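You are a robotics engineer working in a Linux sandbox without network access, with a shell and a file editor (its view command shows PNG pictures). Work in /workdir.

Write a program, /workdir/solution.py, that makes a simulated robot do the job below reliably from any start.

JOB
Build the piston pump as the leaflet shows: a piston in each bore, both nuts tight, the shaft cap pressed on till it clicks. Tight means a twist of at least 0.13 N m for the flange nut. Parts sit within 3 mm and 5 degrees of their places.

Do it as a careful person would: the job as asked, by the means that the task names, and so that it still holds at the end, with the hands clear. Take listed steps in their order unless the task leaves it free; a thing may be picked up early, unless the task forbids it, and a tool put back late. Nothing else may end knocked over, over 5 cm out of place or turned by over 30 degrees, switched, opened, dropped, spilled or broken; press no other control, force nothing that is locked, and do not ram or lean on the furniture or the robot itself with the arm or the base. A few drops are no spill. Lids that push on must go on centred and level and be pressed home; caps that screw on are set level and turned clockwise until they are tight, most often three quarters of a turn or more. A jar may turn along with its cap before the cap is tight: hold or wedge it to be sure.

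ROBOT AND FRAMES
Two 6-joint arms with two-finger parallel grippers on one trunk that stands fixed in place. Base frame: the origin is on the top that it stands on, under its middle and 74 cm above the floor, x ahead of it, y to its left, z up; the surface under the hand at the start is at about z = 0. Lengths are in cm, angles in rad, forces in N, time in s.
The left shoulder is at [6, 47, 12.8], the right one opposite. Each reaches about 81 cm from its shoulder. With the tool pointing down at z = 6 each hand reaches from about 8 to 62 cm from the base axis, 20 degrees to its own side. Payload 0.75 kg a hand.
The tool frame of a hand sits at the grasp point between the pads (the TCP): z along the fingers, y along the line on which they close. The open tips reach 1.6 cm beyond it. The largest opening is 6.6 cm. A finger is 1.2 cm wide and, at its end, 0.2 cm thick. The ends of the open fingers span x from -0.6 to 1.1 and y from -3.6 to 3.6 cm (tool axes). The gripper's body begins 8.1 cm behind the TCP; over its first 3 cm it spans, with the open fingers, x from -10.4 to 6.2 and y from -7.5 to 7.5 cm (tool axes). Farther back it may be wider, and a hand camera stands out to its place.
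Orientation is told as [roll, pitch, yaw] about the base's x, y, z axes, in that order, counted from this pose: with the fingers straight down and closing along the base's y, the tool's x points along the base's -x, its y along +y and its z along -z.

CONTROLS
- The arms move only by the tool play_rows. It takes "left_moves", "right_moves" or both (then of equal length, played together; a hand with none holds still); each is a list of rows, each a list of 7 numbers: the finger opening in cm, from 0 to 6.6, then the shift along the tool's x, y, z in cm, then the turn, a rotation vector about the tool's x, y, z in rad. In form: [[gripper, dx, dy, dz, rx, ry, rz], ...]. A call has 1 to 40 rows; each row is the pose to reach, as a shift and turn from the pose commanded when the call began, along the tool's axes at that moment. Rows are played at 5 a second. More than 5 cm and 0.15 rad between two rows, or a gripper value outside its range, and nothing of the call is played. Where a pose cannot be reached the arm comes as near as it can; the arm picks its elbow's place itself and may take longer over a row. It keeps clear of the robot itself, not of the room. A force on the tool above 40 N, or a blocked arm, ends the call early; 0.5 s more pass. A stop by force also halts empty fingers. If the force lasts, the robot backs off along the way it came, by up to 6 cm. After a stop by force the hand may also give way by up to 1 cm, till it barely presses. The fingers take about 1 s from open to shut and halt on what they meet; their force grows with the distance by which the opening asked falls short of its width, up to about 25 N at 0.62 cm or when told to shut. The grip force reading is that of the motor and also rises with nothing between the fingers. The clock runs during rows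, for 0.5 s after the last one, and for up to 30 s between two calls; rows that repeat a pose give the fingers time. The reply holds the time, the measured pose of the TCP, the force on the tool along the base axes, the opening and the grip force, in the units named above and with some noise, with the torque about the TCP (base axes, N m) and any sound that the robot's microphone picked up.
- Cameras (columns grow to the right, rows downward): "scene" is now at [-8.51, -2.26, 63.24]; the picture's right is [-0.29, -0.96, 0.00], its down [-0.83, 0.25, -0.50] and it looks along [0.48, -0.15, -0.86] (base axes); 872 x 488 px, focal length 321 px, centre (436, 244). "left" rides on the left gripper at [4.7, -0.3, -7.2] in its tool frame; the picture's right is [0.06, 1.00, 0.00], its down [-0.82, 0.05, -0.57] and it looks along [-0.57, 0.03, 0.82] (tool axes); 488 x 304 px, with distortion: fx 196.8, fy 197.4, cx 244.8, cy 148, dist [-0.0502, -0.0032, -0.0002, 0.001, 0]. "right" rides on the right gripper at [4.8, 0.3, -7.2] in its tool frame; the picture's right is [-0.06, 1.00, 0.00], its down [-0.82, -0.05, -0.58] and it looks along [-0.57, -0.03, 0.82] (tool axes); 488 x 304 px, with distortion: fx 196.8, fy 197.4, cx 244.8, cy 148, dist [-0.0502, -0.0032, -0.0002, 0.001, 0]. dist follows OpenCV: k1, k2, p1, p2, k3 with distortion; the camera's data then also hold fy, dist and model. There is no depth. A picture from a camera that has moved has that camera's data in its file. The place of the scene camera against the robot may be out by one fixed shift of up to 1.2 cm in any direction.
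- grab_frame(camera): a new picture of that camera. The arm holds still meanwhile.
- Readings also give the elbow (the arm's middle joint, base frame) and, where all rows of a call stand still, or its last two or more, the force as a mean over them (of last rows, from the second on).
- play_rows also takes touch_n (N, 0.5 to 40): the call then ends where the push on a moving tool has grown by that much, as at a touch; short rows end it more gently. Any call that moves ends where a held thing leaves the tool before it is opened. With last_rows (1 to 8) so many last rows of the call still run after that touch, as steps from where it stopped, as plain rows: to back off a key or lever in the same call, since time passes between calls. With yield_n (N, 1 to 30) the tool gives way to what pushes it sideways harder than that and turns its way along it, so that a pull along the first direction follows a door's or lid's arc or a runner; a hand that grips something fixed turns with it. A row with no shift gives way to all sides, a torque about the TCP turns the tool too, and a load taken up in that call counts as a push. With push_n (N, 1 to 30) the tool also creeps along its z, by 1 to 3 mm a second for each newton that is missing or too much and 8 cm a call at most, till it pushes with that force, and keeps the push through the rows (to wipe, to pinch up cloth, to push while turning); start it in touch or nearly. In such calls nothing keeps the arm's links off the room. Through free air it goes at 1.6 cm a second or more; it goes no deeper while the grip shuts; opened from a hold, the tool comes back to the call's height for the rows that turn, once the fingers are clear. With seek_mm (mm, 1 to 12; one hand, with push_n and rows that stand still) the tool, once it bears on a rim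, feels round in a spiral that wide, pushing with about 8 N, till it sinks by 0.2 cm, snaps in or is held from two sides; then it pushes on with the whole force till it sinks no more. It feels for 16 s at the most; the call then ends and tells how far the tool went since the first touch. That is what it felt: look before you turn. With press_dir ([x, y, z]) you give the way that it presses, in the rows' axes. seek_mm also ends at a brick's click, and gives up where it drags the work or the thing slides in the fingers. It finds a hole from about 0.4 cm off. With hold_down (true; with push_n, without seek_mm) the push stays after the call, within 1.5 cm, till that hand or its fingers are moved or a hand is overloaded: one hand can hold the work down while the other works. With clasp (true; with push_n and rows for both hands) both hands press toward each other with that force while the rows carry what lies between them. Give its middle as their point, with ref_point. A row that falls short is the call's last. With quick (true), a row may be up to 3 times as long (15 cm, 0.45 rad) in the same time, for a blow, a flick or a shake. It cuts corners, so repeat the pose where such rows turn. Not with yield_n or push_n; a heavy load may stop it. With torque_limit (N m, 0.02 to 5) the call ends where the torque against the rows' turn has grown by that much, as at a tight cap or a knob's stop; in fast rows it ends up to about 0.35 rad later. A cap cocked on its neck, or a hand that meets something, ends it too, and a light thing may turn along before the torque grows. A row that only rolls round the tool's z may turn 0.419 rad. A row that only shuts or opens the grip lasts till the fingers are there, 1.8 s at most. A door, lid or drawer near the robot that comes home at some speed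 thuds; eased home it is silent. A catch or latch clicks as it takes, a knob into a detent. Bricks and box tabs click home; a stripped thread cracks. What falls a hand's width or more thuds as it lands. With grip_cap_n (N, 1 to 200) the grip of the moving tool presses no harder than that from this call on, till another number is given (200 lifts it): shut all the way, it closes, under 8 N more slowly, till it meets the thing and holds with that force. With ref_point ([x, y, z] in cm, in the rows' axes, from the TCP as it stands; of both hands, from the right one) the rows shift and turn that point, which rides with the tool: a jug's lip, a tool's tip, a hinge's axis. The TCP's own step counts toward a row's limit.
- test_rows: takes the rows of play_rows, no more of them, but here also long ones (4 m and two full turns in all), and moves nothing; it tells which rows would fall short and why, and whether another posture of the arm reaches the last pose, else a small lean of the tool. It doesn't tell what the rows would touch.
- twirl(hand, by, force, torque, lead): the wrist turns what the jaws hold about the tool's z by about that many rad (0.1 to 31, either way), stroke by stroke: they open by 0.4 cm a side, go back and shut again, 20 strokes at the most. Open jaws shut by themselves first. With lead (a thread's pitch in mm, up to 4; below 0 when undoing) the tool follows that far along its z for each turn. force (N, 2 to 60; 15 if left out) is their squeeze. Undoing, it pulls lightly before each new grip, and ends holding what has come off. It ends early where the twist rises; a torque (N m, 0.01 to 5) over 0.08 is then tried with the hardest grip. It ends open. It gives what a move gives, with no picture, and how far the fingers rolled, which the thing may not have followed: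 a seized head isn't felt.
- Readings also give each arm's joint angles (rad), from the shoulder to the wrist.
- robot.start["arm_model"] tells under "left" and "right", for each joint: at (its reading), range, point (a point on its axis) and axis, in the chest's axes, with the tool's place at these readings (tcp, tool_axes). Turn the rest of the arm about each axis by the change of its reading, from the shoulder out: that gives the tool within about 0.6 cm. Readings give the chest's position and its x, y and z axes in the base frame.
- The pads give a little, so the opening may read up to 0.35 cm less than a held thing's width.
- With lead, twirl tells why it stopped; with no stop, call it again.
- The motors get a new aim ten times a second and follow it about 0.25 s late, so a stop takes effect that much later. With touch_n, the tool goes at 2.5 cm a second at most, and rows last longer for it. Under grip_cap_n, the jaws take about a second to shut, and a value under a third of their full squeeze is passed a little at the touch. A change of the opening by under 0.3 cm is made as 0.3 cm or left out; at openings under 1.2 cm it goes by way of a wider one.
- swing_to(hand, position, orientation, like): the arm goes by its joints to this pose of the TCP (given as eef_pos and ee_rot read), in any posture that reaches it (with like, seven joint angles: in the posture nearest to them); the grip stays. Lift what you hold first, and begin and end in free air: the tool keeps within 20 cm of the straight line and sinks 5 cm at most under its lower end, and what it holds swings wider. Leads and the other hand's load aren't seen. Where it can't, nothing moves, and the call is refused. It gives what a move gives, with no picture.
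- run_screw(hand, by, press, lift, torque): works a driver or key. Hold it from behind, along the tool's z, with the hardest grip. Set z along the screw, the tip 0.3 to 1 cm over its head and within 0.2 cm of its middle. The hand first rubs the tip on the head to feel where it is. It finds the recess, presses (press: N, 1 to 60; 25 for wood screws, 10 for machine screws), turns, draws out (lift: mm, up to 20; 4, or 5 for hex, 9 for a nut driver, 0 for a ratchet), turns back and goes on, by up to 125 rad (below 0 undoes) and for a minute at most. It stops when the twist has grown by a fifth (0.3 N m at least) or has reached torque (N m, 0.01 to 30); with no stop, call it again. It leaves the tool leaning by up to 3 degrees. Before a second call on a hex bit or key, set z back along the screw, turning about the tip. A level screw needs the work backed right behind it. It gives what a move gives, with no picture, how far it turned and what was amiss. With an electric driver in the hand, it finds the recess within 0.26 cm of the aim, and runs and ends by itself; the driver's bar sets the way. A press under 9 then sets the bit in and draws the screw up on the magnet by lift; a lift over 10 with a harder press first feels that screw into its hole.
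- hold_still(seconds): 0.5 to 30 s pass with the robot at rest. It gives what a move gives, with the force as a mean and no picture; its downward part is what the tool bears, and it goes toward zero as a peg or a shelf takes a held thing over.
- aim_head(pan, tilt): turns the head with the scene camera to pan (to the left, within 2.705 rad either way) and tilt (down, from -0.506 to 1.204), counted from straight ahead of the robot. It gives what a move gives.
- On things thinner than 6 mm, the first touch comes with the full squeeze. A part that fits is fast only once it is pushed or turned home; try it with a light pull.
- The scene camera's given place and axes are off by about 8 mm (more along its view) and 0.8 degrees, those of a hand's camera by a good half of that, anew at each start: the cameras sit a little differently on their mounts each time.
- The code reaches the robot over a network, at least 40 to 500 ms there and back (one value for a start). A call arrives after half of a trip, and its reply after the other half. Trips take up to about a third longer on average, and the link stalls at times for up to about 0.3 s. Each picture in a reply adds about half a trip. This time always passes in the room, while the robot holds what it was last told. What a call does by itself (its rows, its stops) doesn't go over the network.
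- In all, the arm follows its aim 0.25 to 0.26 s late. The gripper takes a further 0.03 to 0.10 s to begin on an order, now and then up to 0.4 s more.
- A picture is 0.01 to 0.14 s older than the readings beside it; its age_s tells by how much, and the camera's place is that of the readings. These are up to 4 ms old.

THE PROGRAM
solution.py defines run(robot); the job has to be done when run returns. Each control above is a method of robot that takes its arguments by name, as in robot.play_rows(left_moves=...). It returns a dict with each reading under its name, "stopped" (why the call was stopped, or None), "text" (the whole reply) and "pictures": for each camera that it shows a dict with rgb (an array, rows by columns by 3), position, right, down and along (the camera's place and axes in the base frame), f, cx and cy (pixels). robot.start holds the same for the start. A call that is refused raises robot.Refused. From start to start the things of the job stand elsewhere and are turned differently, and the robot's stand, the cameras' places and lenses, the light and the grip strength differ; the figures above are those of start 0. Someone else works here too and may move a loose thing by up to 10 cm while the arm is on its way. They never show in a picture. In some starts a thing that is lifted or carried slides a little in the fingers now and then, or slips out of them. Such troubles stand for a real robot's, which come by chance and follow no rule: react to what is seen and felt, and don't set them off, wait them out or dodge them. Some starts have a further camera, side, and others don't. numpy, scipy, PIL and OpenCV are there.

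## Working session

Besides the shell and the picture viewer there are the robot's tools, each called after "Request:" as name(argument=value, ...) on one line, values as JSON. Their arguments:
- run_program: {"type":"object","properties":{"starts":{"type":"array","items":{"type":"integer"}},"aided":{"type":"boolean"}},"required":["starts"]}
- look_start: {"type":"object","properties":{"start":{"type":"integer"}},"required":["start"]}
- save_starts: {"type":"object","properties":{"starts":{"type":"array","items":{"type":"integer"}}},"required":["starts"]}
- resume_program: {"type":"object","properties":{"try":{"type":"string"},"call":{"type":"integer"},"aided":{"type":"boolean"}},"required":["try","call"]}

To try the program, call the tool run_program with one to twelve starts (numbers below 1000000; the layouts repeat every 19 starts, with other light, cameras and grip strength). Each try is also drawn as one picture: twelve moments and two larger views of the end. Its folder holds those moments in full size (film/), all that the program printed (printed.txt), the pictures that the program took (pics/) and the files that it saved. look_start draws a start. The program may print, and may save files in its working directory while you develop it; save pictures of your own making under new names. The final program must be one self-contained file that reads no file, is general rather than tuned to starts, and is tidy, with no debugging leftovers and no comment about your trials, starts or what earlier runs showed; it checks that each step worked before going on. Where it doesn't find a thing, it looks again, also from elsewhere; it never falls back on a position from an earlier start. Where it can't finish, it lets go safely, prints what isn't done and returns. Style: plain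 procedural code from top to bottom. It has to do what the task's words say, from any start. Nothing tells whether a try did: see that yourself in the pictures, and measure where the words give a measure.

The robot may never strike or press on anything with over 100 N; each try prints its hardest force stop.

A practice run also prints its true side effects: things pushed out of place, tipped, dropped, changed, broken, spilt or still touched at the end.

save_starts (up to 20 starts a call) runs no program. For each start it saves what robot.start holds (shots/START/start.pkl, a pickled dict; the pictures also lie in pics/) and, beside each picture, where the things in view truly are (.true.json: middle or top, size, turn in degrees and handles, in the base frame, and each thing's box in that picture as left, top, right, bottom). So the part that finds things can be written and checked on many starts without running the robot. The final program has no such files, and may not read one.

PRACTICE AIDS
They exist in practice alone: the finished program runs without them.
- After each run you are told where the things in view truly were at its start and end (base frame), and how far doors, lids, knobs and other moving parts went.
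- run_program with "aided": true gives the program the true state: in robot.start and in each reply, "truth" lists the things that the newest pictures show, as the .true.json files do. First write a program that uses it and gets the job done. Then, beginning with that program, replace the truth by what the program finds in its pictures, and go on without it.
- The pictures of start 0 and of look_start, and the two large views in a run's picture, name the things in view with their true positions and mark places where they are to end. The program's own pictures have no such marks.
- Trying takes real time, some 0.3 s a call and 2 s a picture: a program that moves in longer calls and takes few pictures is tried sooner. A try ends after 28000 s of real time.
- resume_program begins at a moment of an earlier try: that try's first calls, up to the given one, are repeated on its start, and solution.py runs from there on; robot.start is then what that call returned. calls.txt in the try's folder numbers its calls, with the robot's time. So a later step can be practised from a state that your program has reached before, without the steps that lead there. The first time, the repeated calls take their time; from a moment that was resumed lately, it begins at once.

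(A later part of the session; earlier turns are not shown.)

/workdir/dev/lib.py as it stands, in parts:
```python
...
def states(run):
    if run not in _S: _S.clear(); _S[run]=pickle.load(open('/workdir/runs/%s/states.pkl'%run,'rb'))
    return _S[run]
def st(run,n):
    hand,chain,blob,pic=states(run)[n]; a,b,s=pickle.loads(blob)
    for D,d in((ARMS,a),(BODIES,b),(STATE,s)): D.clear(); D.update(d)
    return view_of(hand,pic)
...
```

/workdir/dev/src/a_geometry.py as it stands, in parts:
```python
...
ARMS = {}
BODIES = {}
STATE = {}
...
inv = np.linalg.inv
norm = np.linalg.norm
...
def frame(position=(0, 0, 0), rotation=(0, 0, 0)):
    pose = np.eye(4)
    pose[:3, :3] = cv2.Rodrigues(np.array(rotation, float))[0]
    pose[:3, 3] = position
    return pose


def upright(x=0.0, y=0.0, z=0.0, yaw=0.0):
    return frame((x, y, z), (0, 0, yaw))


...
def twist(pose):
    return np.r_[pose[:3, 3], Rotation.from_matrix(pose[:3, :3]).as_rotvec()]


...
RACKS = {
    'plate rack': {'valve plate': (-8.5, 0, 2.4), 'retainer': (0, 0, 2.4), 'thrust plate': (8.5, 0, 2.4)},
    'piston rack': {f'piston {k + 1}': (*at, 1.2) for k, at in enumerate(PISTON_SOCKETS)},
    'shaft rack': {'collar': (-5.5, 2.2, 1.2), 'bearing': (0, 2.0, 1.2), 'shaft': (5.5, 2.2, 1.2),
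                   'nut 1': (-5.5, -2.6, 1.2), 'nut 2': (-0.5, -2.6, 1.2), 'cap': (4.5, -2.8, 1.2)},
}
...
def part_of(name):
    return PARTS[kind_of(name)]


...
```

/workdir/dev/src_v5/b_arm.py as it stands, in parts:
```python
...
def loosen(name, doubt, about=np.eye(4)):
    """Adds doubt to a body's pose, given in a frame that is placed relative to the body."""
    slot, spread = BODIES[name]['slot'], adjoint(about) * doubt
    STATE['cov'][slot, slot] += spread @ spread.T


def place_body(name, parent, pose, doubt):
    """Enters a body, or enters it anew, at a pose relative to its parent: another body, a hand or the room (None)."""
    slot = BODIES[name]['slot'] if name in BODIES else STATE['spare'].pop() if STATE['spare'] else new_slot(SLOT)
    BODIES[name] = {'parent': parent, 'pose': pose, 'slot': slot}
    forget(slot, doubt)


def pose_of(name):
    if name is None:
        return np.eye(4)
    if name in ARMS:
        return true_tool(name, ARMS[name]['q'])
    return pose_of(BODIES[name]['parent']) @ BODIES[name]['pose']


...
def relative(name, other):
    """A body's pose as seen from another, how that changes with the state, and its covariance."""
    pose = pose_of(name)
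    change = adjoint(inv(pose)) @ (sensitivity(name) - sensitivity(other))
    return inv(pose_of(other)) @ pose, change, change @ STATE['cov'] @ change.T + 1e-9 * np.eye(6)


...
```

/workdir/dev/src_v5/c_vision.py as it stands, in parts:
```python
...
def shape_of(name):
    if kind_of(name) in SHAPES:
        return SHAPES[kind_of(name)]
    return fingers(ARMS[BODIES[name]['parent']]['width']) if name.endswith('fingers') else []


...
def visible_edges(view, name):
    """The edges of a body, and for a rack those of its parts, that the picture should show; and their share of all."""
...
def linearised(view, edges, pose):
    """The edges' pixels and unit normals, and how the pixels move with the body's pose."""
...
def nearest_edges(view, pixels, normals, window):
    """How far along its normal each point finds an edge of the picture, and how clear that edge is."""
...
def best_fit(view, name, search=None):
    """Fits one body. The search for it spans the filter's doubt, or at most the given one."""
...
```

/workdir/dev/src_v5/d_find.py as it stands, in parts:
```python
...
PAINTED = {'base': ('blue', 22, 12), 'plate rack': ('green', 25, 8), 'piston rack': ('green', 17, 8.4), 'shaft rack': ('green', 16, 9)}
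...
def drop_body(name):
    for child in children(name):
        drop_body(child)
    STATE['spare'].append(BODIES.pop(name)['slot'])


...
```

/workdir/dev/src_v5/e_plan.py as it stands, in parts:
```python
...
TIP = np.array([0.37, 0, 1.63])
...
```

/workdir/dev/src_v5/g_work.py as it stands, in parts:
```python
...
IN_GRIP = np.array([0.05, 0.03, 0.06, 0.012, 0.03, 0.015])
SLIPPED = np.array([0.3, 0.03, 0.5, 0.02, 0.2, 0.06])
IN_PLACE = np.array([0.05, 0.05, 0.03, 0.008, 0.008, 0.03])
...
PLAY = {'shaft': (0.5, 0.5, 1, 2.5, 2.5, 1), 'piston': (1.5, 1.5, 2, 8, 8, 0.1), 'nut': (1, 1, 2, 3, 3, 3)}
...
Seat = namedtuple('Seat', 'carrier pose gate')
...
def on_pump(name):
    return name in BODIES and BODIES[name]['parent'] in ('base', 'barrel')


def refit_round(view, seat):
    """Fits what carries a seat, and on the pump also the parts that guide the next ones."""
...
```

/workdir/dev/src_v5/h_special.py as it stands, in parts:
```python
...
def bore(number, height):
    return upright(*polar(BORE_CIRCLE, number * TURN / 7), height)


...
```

```bash
cd /workdir/dev; cat ins.py | head -30; python3 ins.py 050 'bearing|shaft|cap|collar' | cut -c1-220
```

```text
import sys,re,glob
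for f in sorted(glob.glob('/workdir/runs/%s_start*/trace.txt'%sys.argv[1])):
    out=None
    for l in open(f):
        if l.startswith('PUT'):
            out=[f.split('/')[-2][9:],l[4:14]] if re.search(sys.argv[2],l) else None; D=[]
        if out is None: continue
        m=re.match(r'\s*dive (\d+) \[(.*?)\]',l)
        if m: D.append((m[1],m[2].split()))
        m=re.match(r'\s*lower (\d+) \[(.*?)\] lag \[(.*?)\] \[(.*?)\]',l)
        if m:
            if D: out.append('@%s n%d gate[%s]'%(D[-1][0],len(D),' '.join(D[-1][1]))); D=[]
            out.append('%.0f'%float(m[3].split()[2]))
        m=re.match(r'\s*pushed \d+ left (\S+)',l)
        if m: out.append('L'+m[1])
        m=re.match(r'\s*tilt (\S+)',l)
        if m: out.append('t'+m[1])
        m=re.match(r'\s*rests .*\[(.*)\]',l)
        if m or 'MISHAP' in l: print(' '.join(out),'R',' '.join(m[1].split()) if m else 'MISHAP'); out=None
0 collar bar @87 n3 gate[0.1 -0.3 0.5] 1 1 L-0.12 R 0.04 0.01 -0.01 0.01 0. -0.
1 collar bar @105 n6 gate[0.7 -0.6 -0.7] 2 3 L-0.04 R 0.02 0.07 -0.04 -0. 0.01 0.01
10 collar bar @100 n4 gate[-0.4 0.1 0.4] -0 L-0.02 R -0.08 0.06 -0.02 0. 0. 0.
10 shaft barr @384 n4 gate[1.4 1. 6.2] 8 13 18 22 27 31 31 32 L4.12 @397 n2 gate[0.1 0.3 3.] 8 13 18 22 27 32 L3.98 @409 n3 gate[1.6 0. 3.5] 8 12 17 22 27 31 32 L3.84 @423 n4 gate[-0.1 0.8 2.1] 1 0 1 6 12 9 8 L-0.08 R 0.
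10 bearing ba @554 n4 gate[-0. 0.1 4.1] 6 10 15 20 24 23 28 28 20 R MISHAP
3 collar bar @95 n3 gate[-0.6 -0.3 0.3] 0 2 L-0.02 R 0.03 -0.01 -0.02 0. 0. 0.01
4 collar bar @99 n5 gate[0.5 0. -0.9] -2 L-0.17 R 0.07 0.05 -0. -0. 0.01 0.
5 collar bar @92 n5 gate[0.3 0.5 1.2] 1 1 L-0.13 R -0.01 -0.02 -0.02 -0. 0.01 0.
7 collar bar @92 n5 gate[0.1 0.1 0.4] 0 L0.00 R 0.02 0.07 0.01 -0. 0.01 0.
7 shaft barr @484 n3 gate[-0.2 -0.5 0.8] -0 0 0 1 1 0 L-0.24 R 0.31 0.03 -0.49 0.01 -0.04 0.12
7 bearing ba @544 n3 gate[1.1 0.4 7.1] 4 8 10 16 20 22 22 22 21 22 20 21 23 L-0.01 R -0.02 0.03 -0.01 -0. -0. 0.01
7 cap barrel @836 n4 gate[-0.5 0.3 3.2] 0 -2 L-0.19 R 0.05 0.03 -0.26 0.03 -0.03 -0.02
8 collar bar @92 n5 gate[-0.1 0.1 0.9] 1 1 L-0.15 R -0.04 0.06 -0.01 0. 0.01 0.
8 shaft barr @422 n7 gate[-1.1 0.5 -0.4] 0 1 3 -0 1 3 6 L0.03 R 0.05 -0.03 -0.02 -0.02 -0.02 -0.03
8 bearing ba @476 n5 gate[0.1 -0.8 3.1] 5 11 14 14 15 12 15 20 19 20 20 22 24 L0.03 R -0.03 -0.01 0.02 -0. 0. 0.
9 collar bar @99 n3 gate[-0.4 0. 0.2] -0 L-0.01 R 0.02 -0.05 0.03 0.01 0.01 0.
```

```bash
cd /workdir; for s in 0 1 2 3 4 5 7 8 9 10; do echo "== $s"; grep "SURVEY" runs/050_start$s/trace.txt | sed 's/array//g; s/  */ /g' | cut -c1-330;  grep "^!!" runs/050_start$s/trace.txt | sed 's/  */ /g'| cut -c1-150 | head -12; done
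```

```text
== 0
 SURVEY [('base', ([22.94, -0.22, -1.57])), ('plate rack', ([41.27, 23.71, -1.72])), ('piston rack', ([ 5.24, 20.19, -1.85])), ('shaft rack', ([ 16.57, -26.55, -1.59])), ('barrel', ([ 8.83, -13.91, 0.22])), ('housing', ([ 30.84, -32.09, 1.42])), ('leaflet', ([51.15, 1.5 , -1.66]))]
!! TEXT left hand out of reach, approached as far as the arm can: row 8 (row 8: joint 5 at its end (1 is at 
!! FAIL piston in bore 5 Stuck('a piston does not go home') [('fit_pistons', 1651)]
!! END OK
== 1
 SURVEY [('base', ([28.83, 4.96, -1.57])), ('plate rack', ([45.17, 27.19, -1.53])), ('piston rack', ([11.12, 21.54, -1.36])), ('shaft rack', ([ 21.93, -28.62, -2.17])), ('barrel', ([ 16.08, -10.92, 0.3 ])), ('housing', ([ 47.2 , -22.44, 1.73])), ('leaflet', ([54.87, 14.33, -1.57]))]
!! STOPPED 39 stopped in row 4 (left hand): the held thing left the tool; the commanded pose is now the 
!! MISHAP valve plate ['travel', 'follow', 'send'] [44.72 34.54 12.09]
!! FOUND valve plate plate rack [44.91 35.53 2.4 -0. -0. -1.54]
!! STOPPED 212 stopped in row 10 (left hand): the force on the tool passed its limit at 40 N (the reading
!! MISHAP piston 5 ['install', 'carry', 'take'] [27.41 3.48 9.01]
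!! FOUND piston 5 None [ 19.39 -32.29 0.49 -1.79 0.57 1.93]
!! FAIL piston in bore 5 Stuck('the piston 5 lies out of reach') [('fit_pistons', 1642), ('install', 1554)]
!! END OK
== 2
 SURVEY [('base', ([23.61, 0.11, -1.56])), ('plate rack', ([38.86, 18.54, -1.74])), ('piston rack', ([12.98, 24.64, -1.04])), ('shaft rack', ([ 17.1 , -28.35, -1.66])), ('housing', ([ 37.95, -23.94, 1.64])), ('leaflet', ([52.58, -3.33, -1.59]))]
!! FOUND barrel None [38.51 18.89 -0.01 -0. 0. 0.04]
!! MISHAP barrel ['carry', 'take', 'check_place'] [38.51 18.89 -0.01]
!! FOUND barrel None [38.55 18.88 -0.01 -0. 0. 0.04]
!! MISHAP barrel ['carry', 'take', 'check_place'] [38.55 18.88 -0.01]
!! FOUND barrel None [38.54 18.89 -0.01 0. 0. 0.05]
!! MISHAP barrel ['carry', 'take', 'check_place'] [38.58 18.92 -0.03]
!! FOUND barrel None [38.58 18.95 -0.01 0. -0. 0.96]
!! MISHAP barrel ['carry', 'take', 'check_place'] [38.46 18.63 -0.02]
!! FOUND barrel None [38.38 18.66 -0.01 0. 0. 0.06]
!! MISHAP barrel ['carry', 'take', 'check_place'] [38.42 18.68 -0.03]
!! FOUND barrel None [38.4 18.7 -0.01 0. 0. 0.05]
!! MISHAP barrel ['carry', 'take', 'check_place'] [38.43 18.71 -0.02]
== 3
 SURVEY [('base', ([28.44, -4.57, -1.57])), ('plate rack', ([41.6 , 15.51, -1.57])), ('piston rack', ([15.14, 21.51, -2.01])), ('shaft rack', ([ 22.82, -38.33, -1.09])), ('barrel', ([ 22.39, -18.55, 0.79])), ('housing', ([ 41.78, -31.44, 1.42])), ('leaflet', ([55.01, -2.31, -1.76]))]
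!! MISHAP piston 1 ['install', 'carry', 'take'] [29.41 -2.63 9.63]
!! FOUND piston 1 None [ 56.88 -19.73 0.62 0.91 1.29 -1.01]
!! FAIL piston in bore 1 Stuck('the piston 1 lies out of reach') [('fit_pistons', 1642), ('install', 1554)]
!! END OK
== 4
 SURVEY [('base', ([16.72, -0.29, 1.56])), ('plate rack', ([ 3.54, -22.24, 1.33])), ('piston rack', ([ 20.52, -28.41, 1.74])), ('shaft rack', ([23.14, 23.32, 1.52])), ('barrel', ([ 3.6 , -22.39, 0.42])), ('housing', ([ 1.78, 25.87, 1.81])), ('leaflet', ([-8.33, -9.54, 1.48]))]
!! MISHAP plate rack ['carry', 'take', 'check_place'] [ 3.49 -22.32 0.05]
!! FAIL retainer Stuck('the retainer was not found') [('install', 1548), ('find', 1283)]
!! END OK
== 5
 SURVEY [('base', ([28.33, 5.19, -1.57])), ('plate rack', ([43.73, 23.23, -1.39])), ('piston rack', ([ 9.49, 23.46, -1.79])), ('shaft rack', ([ 19.82, -19.63, -2.25])), ('barrel', ([14.81, -2.13, 0.15])), ('housing', ([ 44.31, -18.73, 1.22])), ('leaflet', ([55.25, 11.17, -1.68]))]
!! MISHAP piston 4 ['install', 'carry', 'take'] [ 6.15 17.92 1.18]
!! FOUND piston 4 piston rack [ 6.2 17.78 1.21 -0.01 -0.02 -1.79]
!! MISHAP piston 1 ['press', '<lambda>', 'check_bores'] [30.29 5.62 9.66]
!! FOUND piston 1 None [26.75 1.79 0.67 2.3 0. -2.14]
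!! FAIL piston in bore 1 Stuck('the piston 1 lies out of reach') [('fit_pistons', 1642), ('install', 1554)]
!! END OK
== 7
 SURVEY [('base', ([28.54, -5.82, -1.58])), ('plate rack', ([41.58, 12.71, -1.07])), ('piston rack', ([ 9.44, 17.73, -1.59])), ('shaft rack', ([ 10.18, -26.13, -2.08])), ('barrel', ([ 25.66, -20.33, 0.57])), ('housing', ([ 40.08, -24.26, 1.67])), ('leaflet', ([56.97, -2.98, -1.5 ]))]
!! STOPPED 201 stopped in row 10 (right hand): the force on the tool passed its limit at 42 N (the readin
!! STOPPED 250 stopped in row 11 (right hand): the force on the tool passed its limit at 44 N (the readin
!! STOPPED 367 stopped in row 9 (right hand): the force on the tool passed its limit at 41 N (the reading
!! STOPPED 467 stopped in row 9 (right hand): the force on the tool passed its limit at 42 N (the reading
!! TEXT heard: snap
!! END OK
== 8
 SURVEY [('base', ([28.23, 5.26, -1.56])), ('plate rack', ([42.79, 24.89, -1.66])), ('piston rack', ([ 9.62, 25.66, -1.57])), ('shaft rack', ([ 14.2 , -28.37, -1.57])), ('barrel', ([18.26, -1.78, 0.36])), ('housing', ([ 45.5 , -20.1 , 1.42])), ('leaflet', ([55.74, 4.35, -1.55]))]
!! MISHAP housing ['install', 'carry', 'put'] [28.36 5.23 4. ]
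!! FAIL housing Stuck('the housing was not found') [('install', 1548), ('find', 1283)]
!! END OK
== 9
 SURVEY [('base', ([28.56, -4.91, -1.57])), ('plate rack', ([44.84, 11.18, -1.54])), ('piston rack', ([24.29, 15.69, -1.11])), ('shaft rack', ([ 11.28, -27.24, -1. ])), ('barrel', ([ 12.01, -10.68, 0.15])), ('housing', ([ 47.12, -25.79, 1.69])), ('leaflet', ([54.44, -4.83, -1.58]))]
!! STOPPED 210 stopped in row 10 (right hand): the force on the tool passed its limit at 42 N (the readin
!! MISHAP piston 6 ['install', 'carry', 'take'] [26.06 16.49 1.18]
!! FOUND piston 6 piston rack [26.13 16.38 1.2 -0. -0. -1.11]
!! STOPPED 269 stopped in row 9 (right hand): the force on the tool passed its limit at 44 N (the reading
!! STOPPED 317 stopped in row 10 (right hand): the force on the tool passed its limit at 42 N (the readin
!! STOPPED 372 stopped in row 10 (right hand): the force on the tool passed its limit at 48 N (the readin
!! MISHAP piston 7 ['install', 'carry', 'take'] [27.35 13.24 1.17]
!! FOUND piston 7 piston rack [27.52 13.05 1.19 0. 0. -1.09]
!! MISHAP piston 7 ['install', 'carry', 'take'] [27.5 13.07 1.22]
!! FOUND piston 7 piston rack [27.51 13.06 1.2 -0. -0. -1.09]
!! MISHAP piston 7 ['install', 'carry', 'take'] [27.46 13.08 1.22]
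!! FOUND piston 7 piston rack [27.57 13.02 1.2 -0. -0.01 -1.09]
== 10
 SURVEY [('base', ([29.28, 2.98, -1.59])), ('plate rack', ([46.83, 23.19, -1.68])), ('piston rack', ([18.76, 17.22, -1.98])), ('shaft rack', ([ 18.86, -28.5 , -1.92])), ('barrel', ([ 20.93, -12.78, 0.56])), ('housing', ([ 45.02, -26.42, 1.38])), ('leaflet', ([55.79, 9.16, -1.57]))]
!! MISHAP bearing ['lower', 'follow', 'send'] [29.22 3.03 11.56]
!! FAIL bearing Stuck('the bearing was not found') [('install', 1548), ('find', 1283)]
!! END OK
```

```bash
cd /workdir/dev; grep -n "STEP 7" ../runs/050_start0/trace.txt; awk '/STEP 7/{f=1} f' ../runs/050_start0/trace.txt | grep -v "fit \(left\|right\) fingers\|fit piston rack" | sed 's/  */ /g' | cut -c1-130 | head -120
```

```text
662:STEP 7 piston in bore 5
STEP 7 piston in bore 5
TAKE piston 5 left tilt 0.00 [ 8.25 23.45 1.2 ]
 travel 246 left [ 8.26 23.08 14.13] miss [-0.1 0.09 -0.09] t 462.8
 look 247 left
 fit piston 5 0.57/0.67 [-0. -0.01 -0.03 -0. 0. 0. ]
 fit piston 5 0.58/0.67 [-0. -0.01 -0.03 -0. 0. 0. ]
 dive 248 [ 0.1 -0.1 0.1] rot [ 1. -0. 2.] n 3 trim [ 0. -0. 4. -1. -1. -1.]
 look 249 left
 fit piston 5 0.67/0.73 [ 0.01 0.01 -0.03 0. 0. 0. ]
 fit piston 5 0.68/0.73 [ 0.02 0.02 -0.04 0. 0. 0. ]
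 dive 250 [-0.2 -0.2 0.7] rot [-1. -1. 1.] n 4 trim [ 0. 0. 4. -1. -3. -2.]
 grip 251 0 -> width 1.23 force 24.5
 look 253 left
 fit piston 5 0.56/0.81 [ 0.11 0.13 -0.05 0.02 -0.02 -0. ]
 fit piston 5 0.56/0.81 [ 0.13 0.14 -0.08 0.02 -0.02 -0. ]
 hold True [-0.21 0.09 -4.93 0.02 -0.02 -0.3 ]
PUT piston 5 barrel [-1.89 -0.91 2.9 -0. -0. -1.8 ]
 travel 254 left [21.43 -1.77 17.91] miss [ 0.08 -0.09 -0.14] t 477.5
 look 255 left
 fit piston 5 0.45/0.83 [ 0.05 0.02 -0.03 0. -0.01 0. ]
 fit piston 5 0.54/0.83 [ 0.13 0.08 -0.23 0.01 0. -0.05]
 fit base 0.81/0.26 [-0.01 0. -0.05 0. 0. 0. ]
 fit retainer 0.77/0.63 [-0.05 -0.06 0. 0. -0. 0. ]
 fit barrel 0.39/0.06 [-0. 0.03 0.01 0.01 0. 0. ]
 hold True [-0.06 0.13 -5.15 0.03 -0.02 -0.35]
 dive 256 [-0.2 -1.2 -0.1] rot [-1. -1. 3.] n 3 trim [-1. 1. 5. 1. 0. 0.]
 look 257 left
 fit piston 5 0.45/0.83 [-0.01 -0.01 0.01 -0. 0. -0.01]
 fit piston 5 0.53/0.83 [ 1.56 0.93 0.66 0.21 -0.41 0.08]
 fit base 0.70/0.25 [-0.02 -0.02 0.02 0. 0. -0. ]
 fit retainer 0.71/0.60 [ 0.01 0.01 0.02 -0. -0. 0. ]
 fit barrel 0.35/0.13 [-0.01 0.02 0. 0. 0. -0. ]
 hold True [ 1.71 0.44 -4.45 0.16 -0.46 -0.27]
!! TEXT left hand out of reach, approached as far as the arm can: row 8 (row 8: joint 5 at its end (1 is at 
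 dive 258 [-24.3 -2.1 16.7] rot [90. 36. -6.] n 4 trim [ 0. 30. -30. -4. 30. -4.]
 dive 259 [-23. -2.5 11.4] rot [84. 29. -1.] n 5 trim [ 1. 30. -30. -9. 30. -9.]
 dive 260 [-23.6 -1.7 12.2] rot [83. 28. -7.] n 6 trim [ 2. 30. -30. -12. 30. -13.]
 dive 261 [-23.6 -1.8 12.6] rot [ 83. 28. -11.] n 7 trim [ 2. 30. -30. -14. 30. -15.]
 dive 262 [-24.8 -2.2 12. ] rot [80. 24. -9.] n 8 trim [ 2. 30. -30. -16. 30. -18.]
 dive 263 [-25.1 -2.5 13.9] rot [82. 22. -9.] n 9 trim [ 2. 30. -30. -17. 30. -22.]
 dive 264 [-24.7 -2.9 16. ] rot [ 87. 25. -18.] n 10 trim [ 2. 30. -30. -17. 30. -21.]
 dive 265 [-23.5 -1.8 14.1] rot [ 70. 21. -14.] n 10 trim [ 2. 30. -30. -17. 30. -21.]
 lower 266 [20.4 0.66 16.6 ] lag [-27.1 -2.9 17.5] [-0.1, 0.1, -1.1]
 lower 267 [20.53 0.8 16.49] lag [-28.2 -1.3 17.2] [1.0, -0.8, -0.3]
 lower 268 [20.72 0.64 15.79] lag [-29.9 -1.8 15.5] [-0.4, 1.5, -1.5]
 lower 269 [20.58 0.69 15.09] lag [-31.1 -2.9 16.3] [-1.8, 5.4, -2.2]
 lower 270 [20.91 0.55 14.43] lag [-28.7 -0.3 17.3] [-1.3, 2.8, -0.7]
 lower 271 [20.81 0.28 14.08] lag [-26.5 -2.1 21.2] [-4.3, 11.9, -3.5]
 lower 272 [20.82 0.06 13.66] lag [-24.2 -2.6 23.1] [-1.9, 7.2, -1.6]
 lower 273 [20.82 -0.16 13.24] lag [-22. -3.3 25.4] [-0.4, -3.0, 3.5]
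 lower 274 [20.95 -0.24 12.61] lag [-21. -2.2 25.3] [-1.9, 4.3, 0.8]
 lower 275 [21.03 -0.3 12.54] lag [-20.1 -1.7 26.7] [-2.1, 2.9, 2.8]
 lower 276 [20.85 -0.2 12.21] lag [-21.8 -3.1 26.6] [-5.5, 12.3, -1.1]
 pushed 276 left -0.16 [-16.3 -1.3 -1.6]
 look 277 left
 fit piston 5 0.39/0.73 [-0.01 -0.01 0.04 -0. 0. -0. ]
 fit piston 5 0.45/0.73 [-0.26 -0.14 0.22 -0.03 0.05 -0.02]
 hold False [ 1.71 0.44 -4.45 0.16 -0.46 -0.27]
 grip 278 3.0 -> width 3.01 force 0.0
 look 280 left
 fit base 0.71/0.79 [-0.01 -0.02 -0.01 -0. -0. -0. ]
 fit piston 5 0.50/0.64 [ 0.04 -0.05 -0. -0.04 -0.12 -0. ]
 fit piston 5 0.52/0.64 [ 0.11 -0.14 -0.89 -0.04 -0.06 0. ]
 fit base 0.71/0.79 [-0. -0. -0. -0. -0. -0.]
 fit retainer 0.74/0.35 [-0.03 -0.02 0. 0. -0. 0. ]
 fit barrel 0.58/0.06 [ 0.02 0.03 -0. 0. -0. 0. ]
 rests piston 5 [ 0.05 -0.05 -0. -0.03 -0.11 0. ]
PRESS ['piston 5']
 travel 284 left [21.61 -1.36 17.07] miss [-0.09 -0.04 -0.25] t 544.3
 dive 285 [ 0.1 0.9 -0.7] rot [-0. -2. -2.] n 3 trim [ 0. 5. 1. -0. 3. 2.]
 look 286 left
 fit base 0.66/0.27 [-0.06 -0.02 0.02 0. 0. 0. ]
 fit retainer 0.78/0.43 [ 0.01 0.04 0.02 -0. 0. -0.01]
 fit barrel 0.34/0.16 [ 0.01 -0.01 0. 0.01 0.01 0. ]
 fit piston 5 0.50/0.40 [ 0.08 -0.13 -0.2 0.01 0.01 0.03]
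 fit piston 5 0.48/0.40 [ 0. 0.04 -0.43 -0. 0. -0.01]
 fit piston 5 0.37/0.49 [-0.01 0.15 -1.08 -0.01 -0. -0.03]
 fit piston 5 0.33/0.34 [-0.04 0.19 -0.53 -0.01 -0.01 -0.04]
 fit piston 5 0.73/0.28 [-0.02 0.23 0.01 -0.25 -0.06 -0.02]
 fit piston 5 0.71/0.28 [-0.01 0.24 0. -0.24 -0.06 -0.03]
 bores [array([-1.89, -0.74, 5.05, -0.24, -0.07, 0. ])] [-0.01 0.01 5.02 -0.02 -0.05 -2.68]
 dive 287 [-0.6 1.3 0.1] rot [-2. -3. 4.] n 4 trim [-1. 5. 1. 1. 3. -0.]
 dive 288 [-1. 0.7 -0.8] rot [1. 1. 3.] n 5 trim [-1. 7. -3. 0. 5. -2.]
 dive 289 [ 0.1 -0.1 0.3] rot [-4. 3. -2.] n 6 trim [-1. 6. -1. -1. 3. -1.]
 lower 290 [21.47 -1.5 15.43] lag [-1.2 0.5 -1. ] [-3.1, 10.3, -2.8]
 lower 291 [21.35 -1.73 14.68] lag [ 0.1 -1. 0.4] [2.9, -9.1, 2.3]
 lower 292 [21.43 -1.64 13.94] lag [-0.1 -0.8 0.9] [2.4, -9.2, 2.1]
 lower 293 [21.5 -1.55 13.25] lag [-0.6 -0.1 1.7] [2.0, -7.1, -0.1]
 lower 294 [21.38 -1.69 12.32] lag [ 0. -1.2 -0. ] [0.7, -2.5, 2.5]
 lower 295 [21.5 -1.57 11.88] lag [-0.5 -0.4 -2. ] [3.3, -10.1, 1.5]
 pushed 295 left -0.25 [-0.3 0.5 -2.5]
 pressed -0.25
 look 297 left
 fit base 0.77/0.27 [-0.05 0.02 0.02 0. 0. 0. ]
 fit retainer 0.79/0.40 [-0. -0.01 0.02 0. 0. 0.01]
 fit barrel 0.35/0.17 [ 0.02 0.01 0.01 0.02 0.01 -0.02]
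 fit piston 5 0.47/0.43 [ 0.1 -0.16 -0.18 0.01 0.01 0.04]
 fit piston 5 0.49/0.38 [ 0.07 0.01 -0.36 -0.01 0.01 0. ]
 fit piston 5 0.34/0.49 [-0. 0.09 -0.93 -0.01 -0. -0.02]
 fit piston 5 0.34/0.38 [-0.01 0.13 -0.42 -0.01 -0. -0.02]
 fit piston 5 0.58/0.25 [-0.01 0.17 0.01 -0.08 -0.03 -0.02]
 fit piston 5 0.78/0.25 [-0.01 0.15 -0.03 -0.23 -0.08 -0.02]
 bores [array([-1.89, -0.81, 5.03, -0.23, -0.08, 0. ])] [-0. -0.01 5.02 -0.01 -0.05 -2.66]
PRESS ['piston 5']
 travel 298 left [20.84 -0.63 19.08] miss [ 0. 0.09 -0.28] t 572.8
 dive 299 [ 0.4 0.4 -0.6] rot [-3. 1. -2.] n 3 trim [-1. 4. 1. -2. 2. -0.]
 look 300 left
 fit base 0.71/0.38 [ 0.04 -0.02 -0.03 -0. -0. -0. ]
 fit retainer 0.79/0.43 [-0.01 0. -0.02 0. -0. -0. ]
 fit barrel 0.62/0.20 [-0.05 0.01 0. 0.01 0.01 -0. ]
 fit piston 5 0.41/0.37 [ 0.07 -0.09 0.2 0. 0.01 0.02]
 fit piston 5 0.51/0.37 [ 0.01 0. -0.27 -0. 0. 0. ]
 fit piston 5 0.38/0.49 [-0.02 0.08 -0.45 -0.01 0. -0.01]
 fit piston 5 0.37/0.39 [-0.06 0.2 -1.07 -0.01 -0. -0.04]
 fit piston 5 0.48/0.37 [ 0.02 -0.01 -0.3 -0. 0. 0. ]
 bores [array([-1.87, -0.91, 1.71, -0. , 0. , -0. ])] [-0.01 0.01 5.02 -0.01 -0.06 -2.66]
 dive 301 [-0.6 -1.1 -0.5] rot [3. 1. 3.] n 4 trim [ 0. 6. -3. -2. 5. -0.]
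 dive 302 [ 0.3 -1.3 0.1] rot [-0. -3. 2.] n 5 trim [ 1. 6. -2. -1. 4. -1.]
 dive 303 [ 0.1 -0. -0.2] rot [ 1. -5. -0.] n 6 trim [-0. 5. -1. 1. 4. -1.]
 lower 304 [21.44 -1.79 12.32] lag [ 0.2 -0.5 0.2] [1.6, -0.8, 2.0]
```

```bash
cd /workdir/dev; cat holds.py; cat > e1.py <<'P'
from lib import *
def evidence(view, names, base=0.3):
    total = 0
    for name in names:
        edges = visible_edges(view, name)[0]
        if len(edges):
            pixels, normals, _ = linearised(view, edges, relative(name, view['camera'])[0])
            offsets, clarity = nearest_edges(view, pixels, normals, 1.5)
            total += np.sum(clarity * np.exp(-(offsets / 0.9) ** 2) - base)
    return total
def snap(): return pickle.dumps((ARMS,BODIES,STATE['cov'],STATE['spare']))
def back(b):
    a,bb,c,s=pickle.loads(b); ARMS.update(a); BODIES.clear(); BODIES.update(bb); STATE['cov']=c; STATE['spare']=s
if __name__=='__main__':
  for run in sys.argv[1:]:
    for n,(hand,chain,_,_) in states(run).items():
        fs=[c[0] for c in chain]
        if 'fit_pistons' not in fs: continue
        if fs[0] not in('press','fit_pistons'): continue
        pistons=[c[1]['pistons'] for c in chain if 'pistons' in c[1]][0]
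        view=st(run,n); t=time.time()
        refit_round(view, Seat('barrel', None, 0))
        for name,number in pistons.items():
            s0=snap(); out=[]
            drop_body(name); others=[b for b in BODIES if b=='base' or on_pump(b)]
            e0=evidence(view,others); s1=snap()
            for height in (1.1,2,3,4,5.05):
                doubt = IN_PLACE * (1, 1, 8, 1, 1, 0.1) if height < 4.5 else IN_PLACE * PLAY['piston']
                place_body(name,'barrel',bore(number,height),doubt)
                f=best_fit(view,name)
                if 'pose' in f: BODIES[name]['pose']=inv(pose_of('barrel'))@pose_of(view['camera'])@f['pose']
                out.append('%.1f:%.2f/%.2f %4.0f'%(BODIES[name]['pose'][2,3],f['merit'],f['share'],evidence(view,others+[name])-e0)); back(s1)
            back(s0)
            print(run[9:],n,fs[0][:5],name[-1],' | '.join(out))
P
python3 e1.py 050_start0 050_start5 050_start9 050_start3 050_start1
```

```text
import sys,re,glob,numpy as np
np.set_printoptions(precision=2,suppress=True)
for f in sorted(glob.glob('/workdir/runs/%s_start*/trace.txt'%sys.argv[1])):
    last=None; L=open(f).read().split('\n'); n=0
    for i,l in enumerate(L):
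        m=re.match(r'\s*look (\d+)',l)
        if m: n=int(m[1]); fits=[]
        m=re.match(r'\s*fit (.*?)\s+([-\d.]+)/([\d.]+) \[(.*)\]',l)
        if m and n: fits.append((m[1],float(m[2]),np.array(m[4].split(),float)))
        m=re.match(r'TAKE (.*) (left|right)',l)
        if m: name=m[1]
        m=re.match(r'\s*hold (\w+)',l)
        if m:
            F=[x for x in fits if x[0]==name]
            if len(F)==2 and (F[1][1]>max(F[0][1]+.07,.45) or m[1]=='False' or F[0][1]<0.48): print(f.split('/')[-2][4:],n,name,m[1],F[0][1],F[1][1],F[1][2])
0 162 press 1 1.0:0.48/0.53   -5 | 1.2:0.45/0.51   -8 | 2.4:0.41/0.68   -9 | 4.4:0.32/0.73    4 | 5.0:0.65/0.77   21
0 162 press 4 0.9:0.39/0.53    2 | 2.0:0.38/0.53   -4 | 2.5:0.42/0.69   -2 | 4.9:0.60/0.71   22 | 5.0:0.66/0.75   23
0 175 fit_p 1 0.9:0.77/0.47   12 | 1.0:0.73/0.50   16 | 2.0:0.35/0.66   -5 | 3.0:0.19/0.68  -10 | 5.0:0.34/0.71  -20
0 175 fit_p 4 1.0:0.78/0.49   15 | 1.1:0.74/0.47   15 | 1.9:0.40/0.64   -3 | 2.8:0.28/0.65   -6 | 5.1:0.40/0.66  -13
0 202 press 6 1.7:0.45/0.53   11 | 2.4:0.76/0.42   19 | 2.2:0.63/0.58   16 | 3.1:0.51/0.53   12 | 5.1:0.58/0.36    4
0 211 fit_p 6 0.9:0.80/0.53   13 | 1.1:0.78/0.45   19 | 2.0:0.47/0.59    2 | 4.6:0.21/0.57   -1 | 5.0:0.30/0.51   -8
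0 237 press 2 0.9:0.41/0.51    1 | 2.7:0.66/0.43   21 | 2.8:0.65/0.55   22 | 3.3:0.52/0.56   14 | 5.0:0.56/0.46    4
0 245 fit_p 2 0.8:0.65/0.52    9 | 1.3:0.62/0.43   10 | 2.1:0.43/0.59    4 | 4.5:0.26/0.56   -1 | 5.1:0.38/0.45    8
0 286 press 5 0.8:0.43/0.40    3 | 1.6:0.52/0.40  -17 | 2.6:0.38/0.50  -14 | 3.5:0.27/0.35  -23 | 5.1:0.62/0.18  -23
0 297 fit_p 5 0.9:0.49/0.42    7 | 1.5:0.51/0.38  -15 | 1.8:0.38/0.53  -14 | 3.2:0.35/0.41  -15 | 5.0:0.66/0.18  -29
0 300 press 5 1.0:0.42/0.37  -17 | 1.7:0.52/0.40  -16 | 2.7:0.42/0.53  -14 | 3.0:0.40/0.36  -16 | 5.1:0.67/0.13  -20
0 308 fit_p 5 1.0:0.49/0.45   -7 | 1.6:0.54/0.40  -12 | 2.0:0.40/0.55  -14 | 3.3:0.37/0.49  -13 | 5.1:0.65/0.24  -27
0 311 press 5 1.4:0.47/0.39  -12 | 1.7:0.54/0.39  -13 | 2.8:0.44/0.53  -13 | 3.1:0.46/0.40  -11 | 5.1:0.58/0.16  -18
0 318 fit_p 5 1.1:0.46/0.44  -12 | 1.7:0.46/0.41  -13 | 2.0:0.38/0.56  -13 | 3.3:0.36/0.49  -14 | 5.0:0.58/0.30  -22
0 321 press 5 1.3:0.45/0.41  -16 | 1.8:0.50/0.40  -14 | 2.8:0.46/0.55  -14 | 3.2:0.44/0.45  -14 | 5.0:0.89/0.21  -29
0 330 fit_p 5 0.7:0.42/0.41    4 | 1.8:0.48/0.39  -10 | 2.9:0.41/0.53  -11 | 3.3:0.40/0.43  -13 | 5.0:0.56/0.19  -18
0 333 press 5 0.8:0.52/0.51    7 | 1.9:0.47/0.44  -17 | 2.9:0.38/0.58  -19 | 3.4:0.39/0.57  -18 | 5.0:0.66/0.42  -30
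0 341 fit_p 5 0.7:0.46/0.44    7 | 1.7:0.47/0.41  -14 | 3.0:0.39/0.55  -15 | 3.5:0.41/0.50  -15 | 5.0:0.63/0.28  -20
5 208 press 1 0.9:0.43/0.53    5 | 1.2:0.37/0.53   -5 | 2.8:0.32/0.69   -8 | 4.9:0.47/0.72   14 | 5.0:0.55/0.76   16
5 208 press 4 1.1:0.43/0.56   -2 | 2.0:0.40/0.53    0 | 2.8:0.43/0.68    1 | 4.9:0.58/0.71   21 | 5.0:0.60/0.76   22
9 194 press 1 1.0:0.34/0.54   -4 | 1.6:0.30/0.53   -5 | 2.3:0.28/0.69   -6 | 5.0:0.41/0.70   11 | 5.1:0.50/0.74   13
9 194 press 4 1.1:0.33/0.56   -8 | 1.5:0.29/0.56   -8 | 2.9:0.28/0.68  -11 | 5.0:0.47/0.68   14 | 5.0:0.57/0.73   14
9 212 fit_p 1 0.9:0.70/0.53   12 | 1.0:0.67/0.52   17 | 2.2:0.31/0.69    3 | 4.3:0.09/0.71  -12 | 5.1:0.16/0.73   -9
9 212 fit_p 4 0.8:0.55/0.53    7 | 1.2:0.53/0.53   10 | 2.4:0.36/0.65    1 | 3.1:0.23/0.68   -5 | 5.1:0.30/0.74  -21
9 254 press 6 1.4:0.45/0.55   -4 | 1.5:0.46/0.45   -4 | 2.2:0.39/0.56   -9 | 3.6:0.50/0.57    4 | 5.1:0.51/0.55    1
9 271 fit_p 6 1.1:0.67/0.55   17 | 1.1:0.67/0.49   16 | 2.1:0.35/0.59   -1 | 2.6:0.20/0.59   -2 | 5.0:0.34/0.51  -14
9 300 press 2 1.3:0.35/0.55   -4 | 1.8:0.30/0.45   -7 | 3.1:0.47/0.55    9 | 3.3:0.40/0.56    8 | 5.0:0.53/0.54  -17
9 319 fit_p 2 1.0:0.69/0.53   17 | 1.1:0.64/0.53   16 | 1.7:0.37/0.64    5 | 3.3:0.13/0.58  -10 | 5.0:0.34/0.59   -4
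9 356 press 5 0.8:0.36/0.50    0 | 1.9:0.38/0.43   -3 | 2.6:0.30/0.53   -7 | 3.5:0.46/0.55    9 | 5.0:0.55/0.48    7
9 374 fit_p 5 0.9:0.56/0.53   10 | 1.0:0.48/0.48   12 | 2.3:0.24/0.57   -2 | 4.4:0.27/0.53   -2 | 5.1:0.39/0.43   -4
9 453 press 7 1.9:0.40/0.43    4 | 2.5:0.49/0.39    5 | 2.7:0.35/0.51    5 | 2.7:0.30/0.38    5 | 5.1:0.37/0.19   -1
1 195 press 1 1.5:0.38/0.52   -8 | 1.8:0.42/0.52   -9 | 2.1:0.31/0.72   -8 | 4.8:0.51/0.77   23 | 5.0:0.58/0.80   22
1 195 press 4 1.0:0.42/0.53    1 | 1.2:0.40/0.53    1 | 1.9:0.31/0.70   -2 | 5.0:0.55/0.74   22 | 5.1:0.63/0.77   24
1 214 fit_p 1 0.8:0.79/0.47   14 | 0.9:0.71/0.53   13 | 2.1:0.36/0.73   -4 | 3.2:0.14/0.76  -19 | 5.0:0.14/0.77  -17
1 214 fit_p 4 0.9:0.66/0.49   14 | 1.0:0.62/0.52   14 | 2.6:0.26/0.72  -10 | 4.1:0.19/0.73  -26 | 4.9:0.34/0.77  -26
1 240 press 6 0.9:0.32/0.49    1 | 2.9:0.60/0.45   21 | 3.0:0.65/0.62   23 | 3.5:0.58/0.57   16 | 5.0:0.53/0.54    7
1 255 fit_p 6 0.8:0.76/0.47   14 | 0.9:0.70/0.52   13 | 2.2:0.36/0.64    2 | 3.1:0.21/0.62   -8 | 5.1:0.39/0.60  -11
1 280 press 2 1.3:0.42/0.49   -0 | 2.5:0.67/0.45   26 | 2.7:0.66/0.59   24 | 3.2:0.60/0.54   12 | 5.1:0.58/0.38    3
1 300 fit_p 2 0.9:0.65/0.52   11 | 1.1:0.61/0.53   11 | 2.2:0.43/0.70   -1 | 3.3:0.28/0.76  -10 | 5.1:0.35/0.83   -6
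```

```bash
cd /workdir/dev; cat > e2.py <<'P'
from e1 import *
def ev_at(view,name,f):
    old=BODIES[name]['pose']
    BODIES[name]['pose']=inv(pose_of(BODIES[name]['parent']))@pose_of(view['camera'])@f['pose']
    e=evidence(view,[b for b in BODIES if shape_of(b) and (BODIES[b]['parent'] not in RACKS) and (b==name or on_pump(b) or b in PAINTED)]); BODIES[name]['pose']=old
    return e
def test(view,name,share):
    pads = inv(BODIES[name]['pose']) @ frame(TIP - (0, 0, part_of(name).depth))
    loosen(name, IN_GRIP * share, pads); f=best_fit(view,name); loosen(name,SLIPPED,pads); g=best_fit(view,name)
    return f,g
for run in sys.argv[1:]:
    for n,(hand,chain,_,_) in states(run).items():
        if chain[0][0]!='check_hold': continue
        name,share=chain[0][1]['name'],chain[0][1]['share']
        if not name.startswith('piston'): continue
        view=st(run,n); s0=snap(); p0=relative(name,view['camera'])[0]
        f,g=test(view,name,share)
        line_='%s %d %s %s %.2f/%.2f'%(run[9:],n,name[-1],chain[1][0],f['merit'],g['merit'])
        if g['merit']-f['merit']>0.04: print('NAT',line_,'ev %+.0f'%(ev_at(view,name,g)-ev_at(view,name,f)),twist(inv(f['pose'])@g['pose']).round(2))
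        if n%3==0 and chain[1][0]=='put':
            back(s0); BODIES[name]['pose']=BODIES[name]['pose']@upright(z=0.4)
            f2,g2=test(view,name,share)
            print('SIM',line_,'-> %.2f/%.2f'%(f2['merit'],g2['merit']),'ev %+.0f'%(ev_at(view,name,g2)-ev_at(view,name,f2)),twist(inv(f['pose'])@f2['pose'])[:3].round(2),twist(inv(f['pose'])@g2['pose'])[:3].round(2))
P
python3 e2.py 050_start0 050_start5 050_start9 050_start3 050_start1 > /tmp/a.txt & python3 e2.py 050_start7 050_start8 050_start10 > /tmp/b.txt; wait; cat /tmp/a.txt /tmp/b.txt | grep NAT; cat /tmp/a.txt /tmp/b.txt | grep SIM
```

```text
NAT 0 147 4 take 0.55/0.61 ev +4 [-0.54 -0.45 -0.33 -0.17  0.2   0.01]
NAT 0 151 4 put 0.49/0.54 ev +3 [ 0.09  0.02 -0.18 -0.01 -0.    0.  ]
NAT 0 223 2 put 0.48/0.52 ev -6 [-0.41 -0.08 -0.41 -0.04  0.19  0.01]
NAT 0 257 5 put 0.45/0.58 ev +1 [-0.29 -0.01 -0.12 -0.01  0.1   0.  ]
NAT 0 277 5 insert 0.27/0.44 ev +3 [-0.35 -0.02  0.67 -0.02  0.04 -0.01]
NAT 5 136 1 put 0.52/0.61 ev -0 [-0.19 -0.12  0.03 -0.03  0.04 -0.01]
NAT 5 186 4 put 0.43/0.48 ev +4 [ 0.03 -0.02 -0.08 -0.01 -0.   -0.  ]
NAT 9 148 1 put 0.51/0.56 ev +2 [ 0.06  0.03 -0.1   0.01  0.01 -0.01]
NAT 9 247 6 insert 0.54/0.58 ev +1 [ 0.07  0.01 -0.02  0.   -0.01  0.  ]
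NAT 9 293 2 insert 0.42/0.49 ev +1 [ 0.13 -0.02 -0.09 -0.01 -0.01  0.02]
NAT 3 141 1 take 0.49/0.54 ev +4 [ 0.03  0.06 -0.14 -0.01  0.    0.02]
NAT 1 144 1 put 0.50/0.57 ev -1 [-0.37 -0.04 -0.28 -0.01  0.17  0.02]
NAT 1 265 2 put 0.41/0.52 ev +6 [ 0.05  0.05 -0.11  0.02  0.01 -0.01]
NAT 1 312 5 take 0.48/0.53 ev +1 [-1.02 -0.37  0.45 -0.05  0.15  0.02]
NAT 1 331 5 insert 0.36/0.55 ev +5 [ 0.16 -0.05  0.77 -0.02 -0.09  0.05]
NAT 7 137 1 put 0.55/0.59 ev +1 [ 0.03  0.01 -0.06 -0.    0.01  0.  ]
NAT 8 274 2 put 0.52/0.59 ev +5 [ 0.05  0.01 -0.15 -0.    0.01  0.  ]
NAT 8 276 2 put 0.53/0.59 ev -8 [-0.22 -0.07 -0.18 -0.02  0.09 -0.03]
NAT 10 135 1 take 0.48/0.52 ev +2 [ 0.02  0.04 -0.13 -0.01  0.    0.  ]
NAT 10 137 1 put 0.45/0.58 ev +9 [-0.11  0.08 -0.04  0.01  0.03  0.04]
NAT 10 170 4 put 0.53/0.58 ev +4 [ 0.05  0.01 -0.15 -0.01  0.   -0.  ]
NAT 10 208 6 put 0.48/0.57 ev +1 [-0.19 -0.22  0.05 -0.05  0.04 -0.  ]
NAT 10 241 2 take 0.48/0.56 ev +3 [ 0.05  0.05 -0.23 -0.01  0.01  0.  ]
NAT 10 309 7 put 0.50/0.54 ev -4 [-0.14 -0.19 -0.04 -0.05  0.04 -0.  ]
NAT 10 345 3 put 0.49/0.55 ev -2 [-0.37 -0.24 -0.14 -0.08  0.12  0.02]
SIM 0 123 1 put 0.64/0.64 -> 0.33/0.61 ev +20 [-0.04 -0.01  0.42] [ 0.03  0.01 -0.1 ]
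SIM 0 255 5 put 0.49/0.48 -> 0.29/0.43 ev -4 [0.1  0.03 0.41] [-0.94 -0.32 -0.23]
SIM 5 186 4 put 0.43/0.48 -> 0.25/0.40 ev +12 [0.02 0.01 0.4 ] [1.75 0.4  0.32]
SIM 9 237 6 put 0.58/0.58 -> 0.26/0.57 ev +26 [-0.02 -0.    0.4 ] [ 0.02 -0.   -0.02]
SIM 9 285 2 put 0.45/0.44 -> 0.28/0.32 ev +3 [0.01 0.   0.39] [0.21 0.03 0.12]
SIM 9 336 5 put 0.60/0.62 -> 0.29/0.63 ev +25 [-0.24 -0.04  0.43] [ 0.05  0.01 -0.05]
SIM 9 438 7 put 0.53/0.55 -> 0.31/0.41 ev -2 [ 0.01 -0.01  0.41] [ 0.67 -0.49 -0.22]
SIM 1 144 1 put 0.50/0.57 -> 0.29/0.58 ev +14 [-0.    0.    0.41] [-0.36 -0.04 -0.33]
SIM 1 225 6 put 0.48/0.52 -> 0.24/0.53 ev +19 [-0.13 -0.03  0.42] [ 0.08  0.01 -0.14]
SIM 1 267 2 put 0.50/0.53 -> 0.28/0.51 ev +9 [ 0.02 -0.    0.4 ] [-0.34  0.01 -0.07]
SIM 7 168 4 put 0.53/0.54 -> 0.31/0.43 ev -3 [0.01 0.01 0.42] [ 0.57 -0.08  0.02]
SIM 7 264 2 put 0.66/0.68 -> 0.32/0.68 ev +29 [-0.01 -0.    0.43] [ 0.02  0.   -0.03]
SIM 7 384 7 put 0.60/0.62 -> 0.28/0.63 ev +28 [-0.01  0.    0.41] [ 0.02 -0.01 -0.05]
SIM 7 432 3 put 0.62/0.63 -> 0.26/0.43 ev -3 [-0.05 -0.    0.41] [-1.11 -0.18  0.22]
SIM 8 237 6 put 0.56/0.58 -> 0.28/0.41 ev +5 [-0.02 -0.01  0.44] [1.57 0.13 0.18]
SIM 8 276 2 put 0.53/0.59 -> 0.34/0.55 ev +6 [0.04 0.01 0.37] [-0.28 -0.07  0.13]
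SIM 8 309 5 put 0.53/0.54 -> 0.27/0.54 ev +13 [-0.01 -0.01  0.4 ] [-0.34 -0.08 -0.29]
SIM 8 345 7 put 0.50/0.53 -> 0.22/0.50 ev +12 [ 0.03 -0.    0.41] [-0.41  0.05  0.04]
SIM 8 378 3 put 0.57/0.58 -> 0.32/0.54 ev +19 [-0.12 -0.    0.43] [ 0.01  0.01 -0.03]
SIM 10 168 4 put 0.55/0.56 -> 0.30/0.47 ev +8 [-0.01 -0.01  0.44] [1.33 1.02 0.25]
SIM 10 243 2 put 0.52/0.53 -> 0.37/0.38 ev +0 [0.01 0.01 0.46] [0.03 0.05 0.41]
SIM 10 309 7 put 0.50/0.54 -> 0.31/0.55 ev +11 [0.01 0.01 0.39] [-0.14 -0.18 -0.04]
SIM 10 345 3 put 0.49/0.55 -> 0.31/0.39 ev +7 [0.01 0.01 0.38] [0.09 0.07 0.5 ]
```

```bash
cd /workdir/dev; cat > e3.py <<'P'
import sys,re,glob,numpy as np
np.set_printoptions(precision=2,suppress=True)
cnt=0
for f in sorted(glob.glob('/workdir/runs/*_start*/trace.txt')):
    last=None; n=0; touched=False
    for l in open(f):
        m=re.match(r'\s*look (\d+)',l)
        if m: n=int(m[1]); fits=[]
        m=re.match(r'\s*fit (.*?)\s+([-\d.]+)/([\d.]+) \[(.*)\]',l)
        if m and n: fits.append((m[1],float(m[2]),np.array(m[4].split(),float)))
        m=re.match(r'TAKE (.*) (left|right)',l)
        if m: name=m[1]; touched=False; cnt+=1; k=0
        if re.match(r'\s*(lower|pushed)',l): touched=True
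        m=re.match(r'\s*hold (\w+)',l)
        if m and not touched:
            k+=1
            F=[x for x in fits if x[0]==name]
            if F and (F[0][1]<0.42 or len(F)==2 and F[1][1]>F[0][1]+.14 or np.linalg.norm(F[0][2][:3])>0.25): print(f.split('/')[-2],n,k,name,m[1],[x[1] for x in F],F[-1][2])
        if 'left the tool' in l: print(f.split('/')[-2],n,name,'DROP',l.strip()[:70])
print(cnt)
P
python3 e3.py
```

```text
049_start0 816 3 cap True [0.58, 0.78] [ 0.   -0.02 -0.17 -0.01  0.01 -0.01]
050_start1 38 valve plate DROP !! STOPPED 39 stopped in row 4 (left hand): the held thing left the to
050_start1 227 3 piston 6 True [0.41, 0.44] [-0.09 -0.02  0.17  0.   -0.   -0.01]
050_start1 265 2 piston 2 True [0.47, 0.62] [ 0.11  0.13 -0.09  0.03 -0.   -0.02]
050_start10 72 2 barrel True [0.22, 0.59] [ 0.02 -0.01 -0.37 -0.   -0.01  0.03]
050_start10 137 2 piston 1 True [0.43, 0.64] [-0.11  0.13 -0.04  0.02  0.03  0.08]
050_start10 241 1 piston 2 True [0.48, 0.56] [-0.    0.03 -0.42 -0.01  0.02  0.01]
050_start4 70 1 barrel True [0.42, 0.47] [-0.03  0.17 -0.28  0.03  0.01  0.  ]
050_start7 478 1 shaft True [0.61, 0.71] [ 0.19  0.25 -0.35  0.04 -0.05 -0.01]
050_start9 281 1 piston 2 True [0.54, 0.56] [ 0.42 -0.    0.02 -0.   -0.06  0.  ]
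117
```

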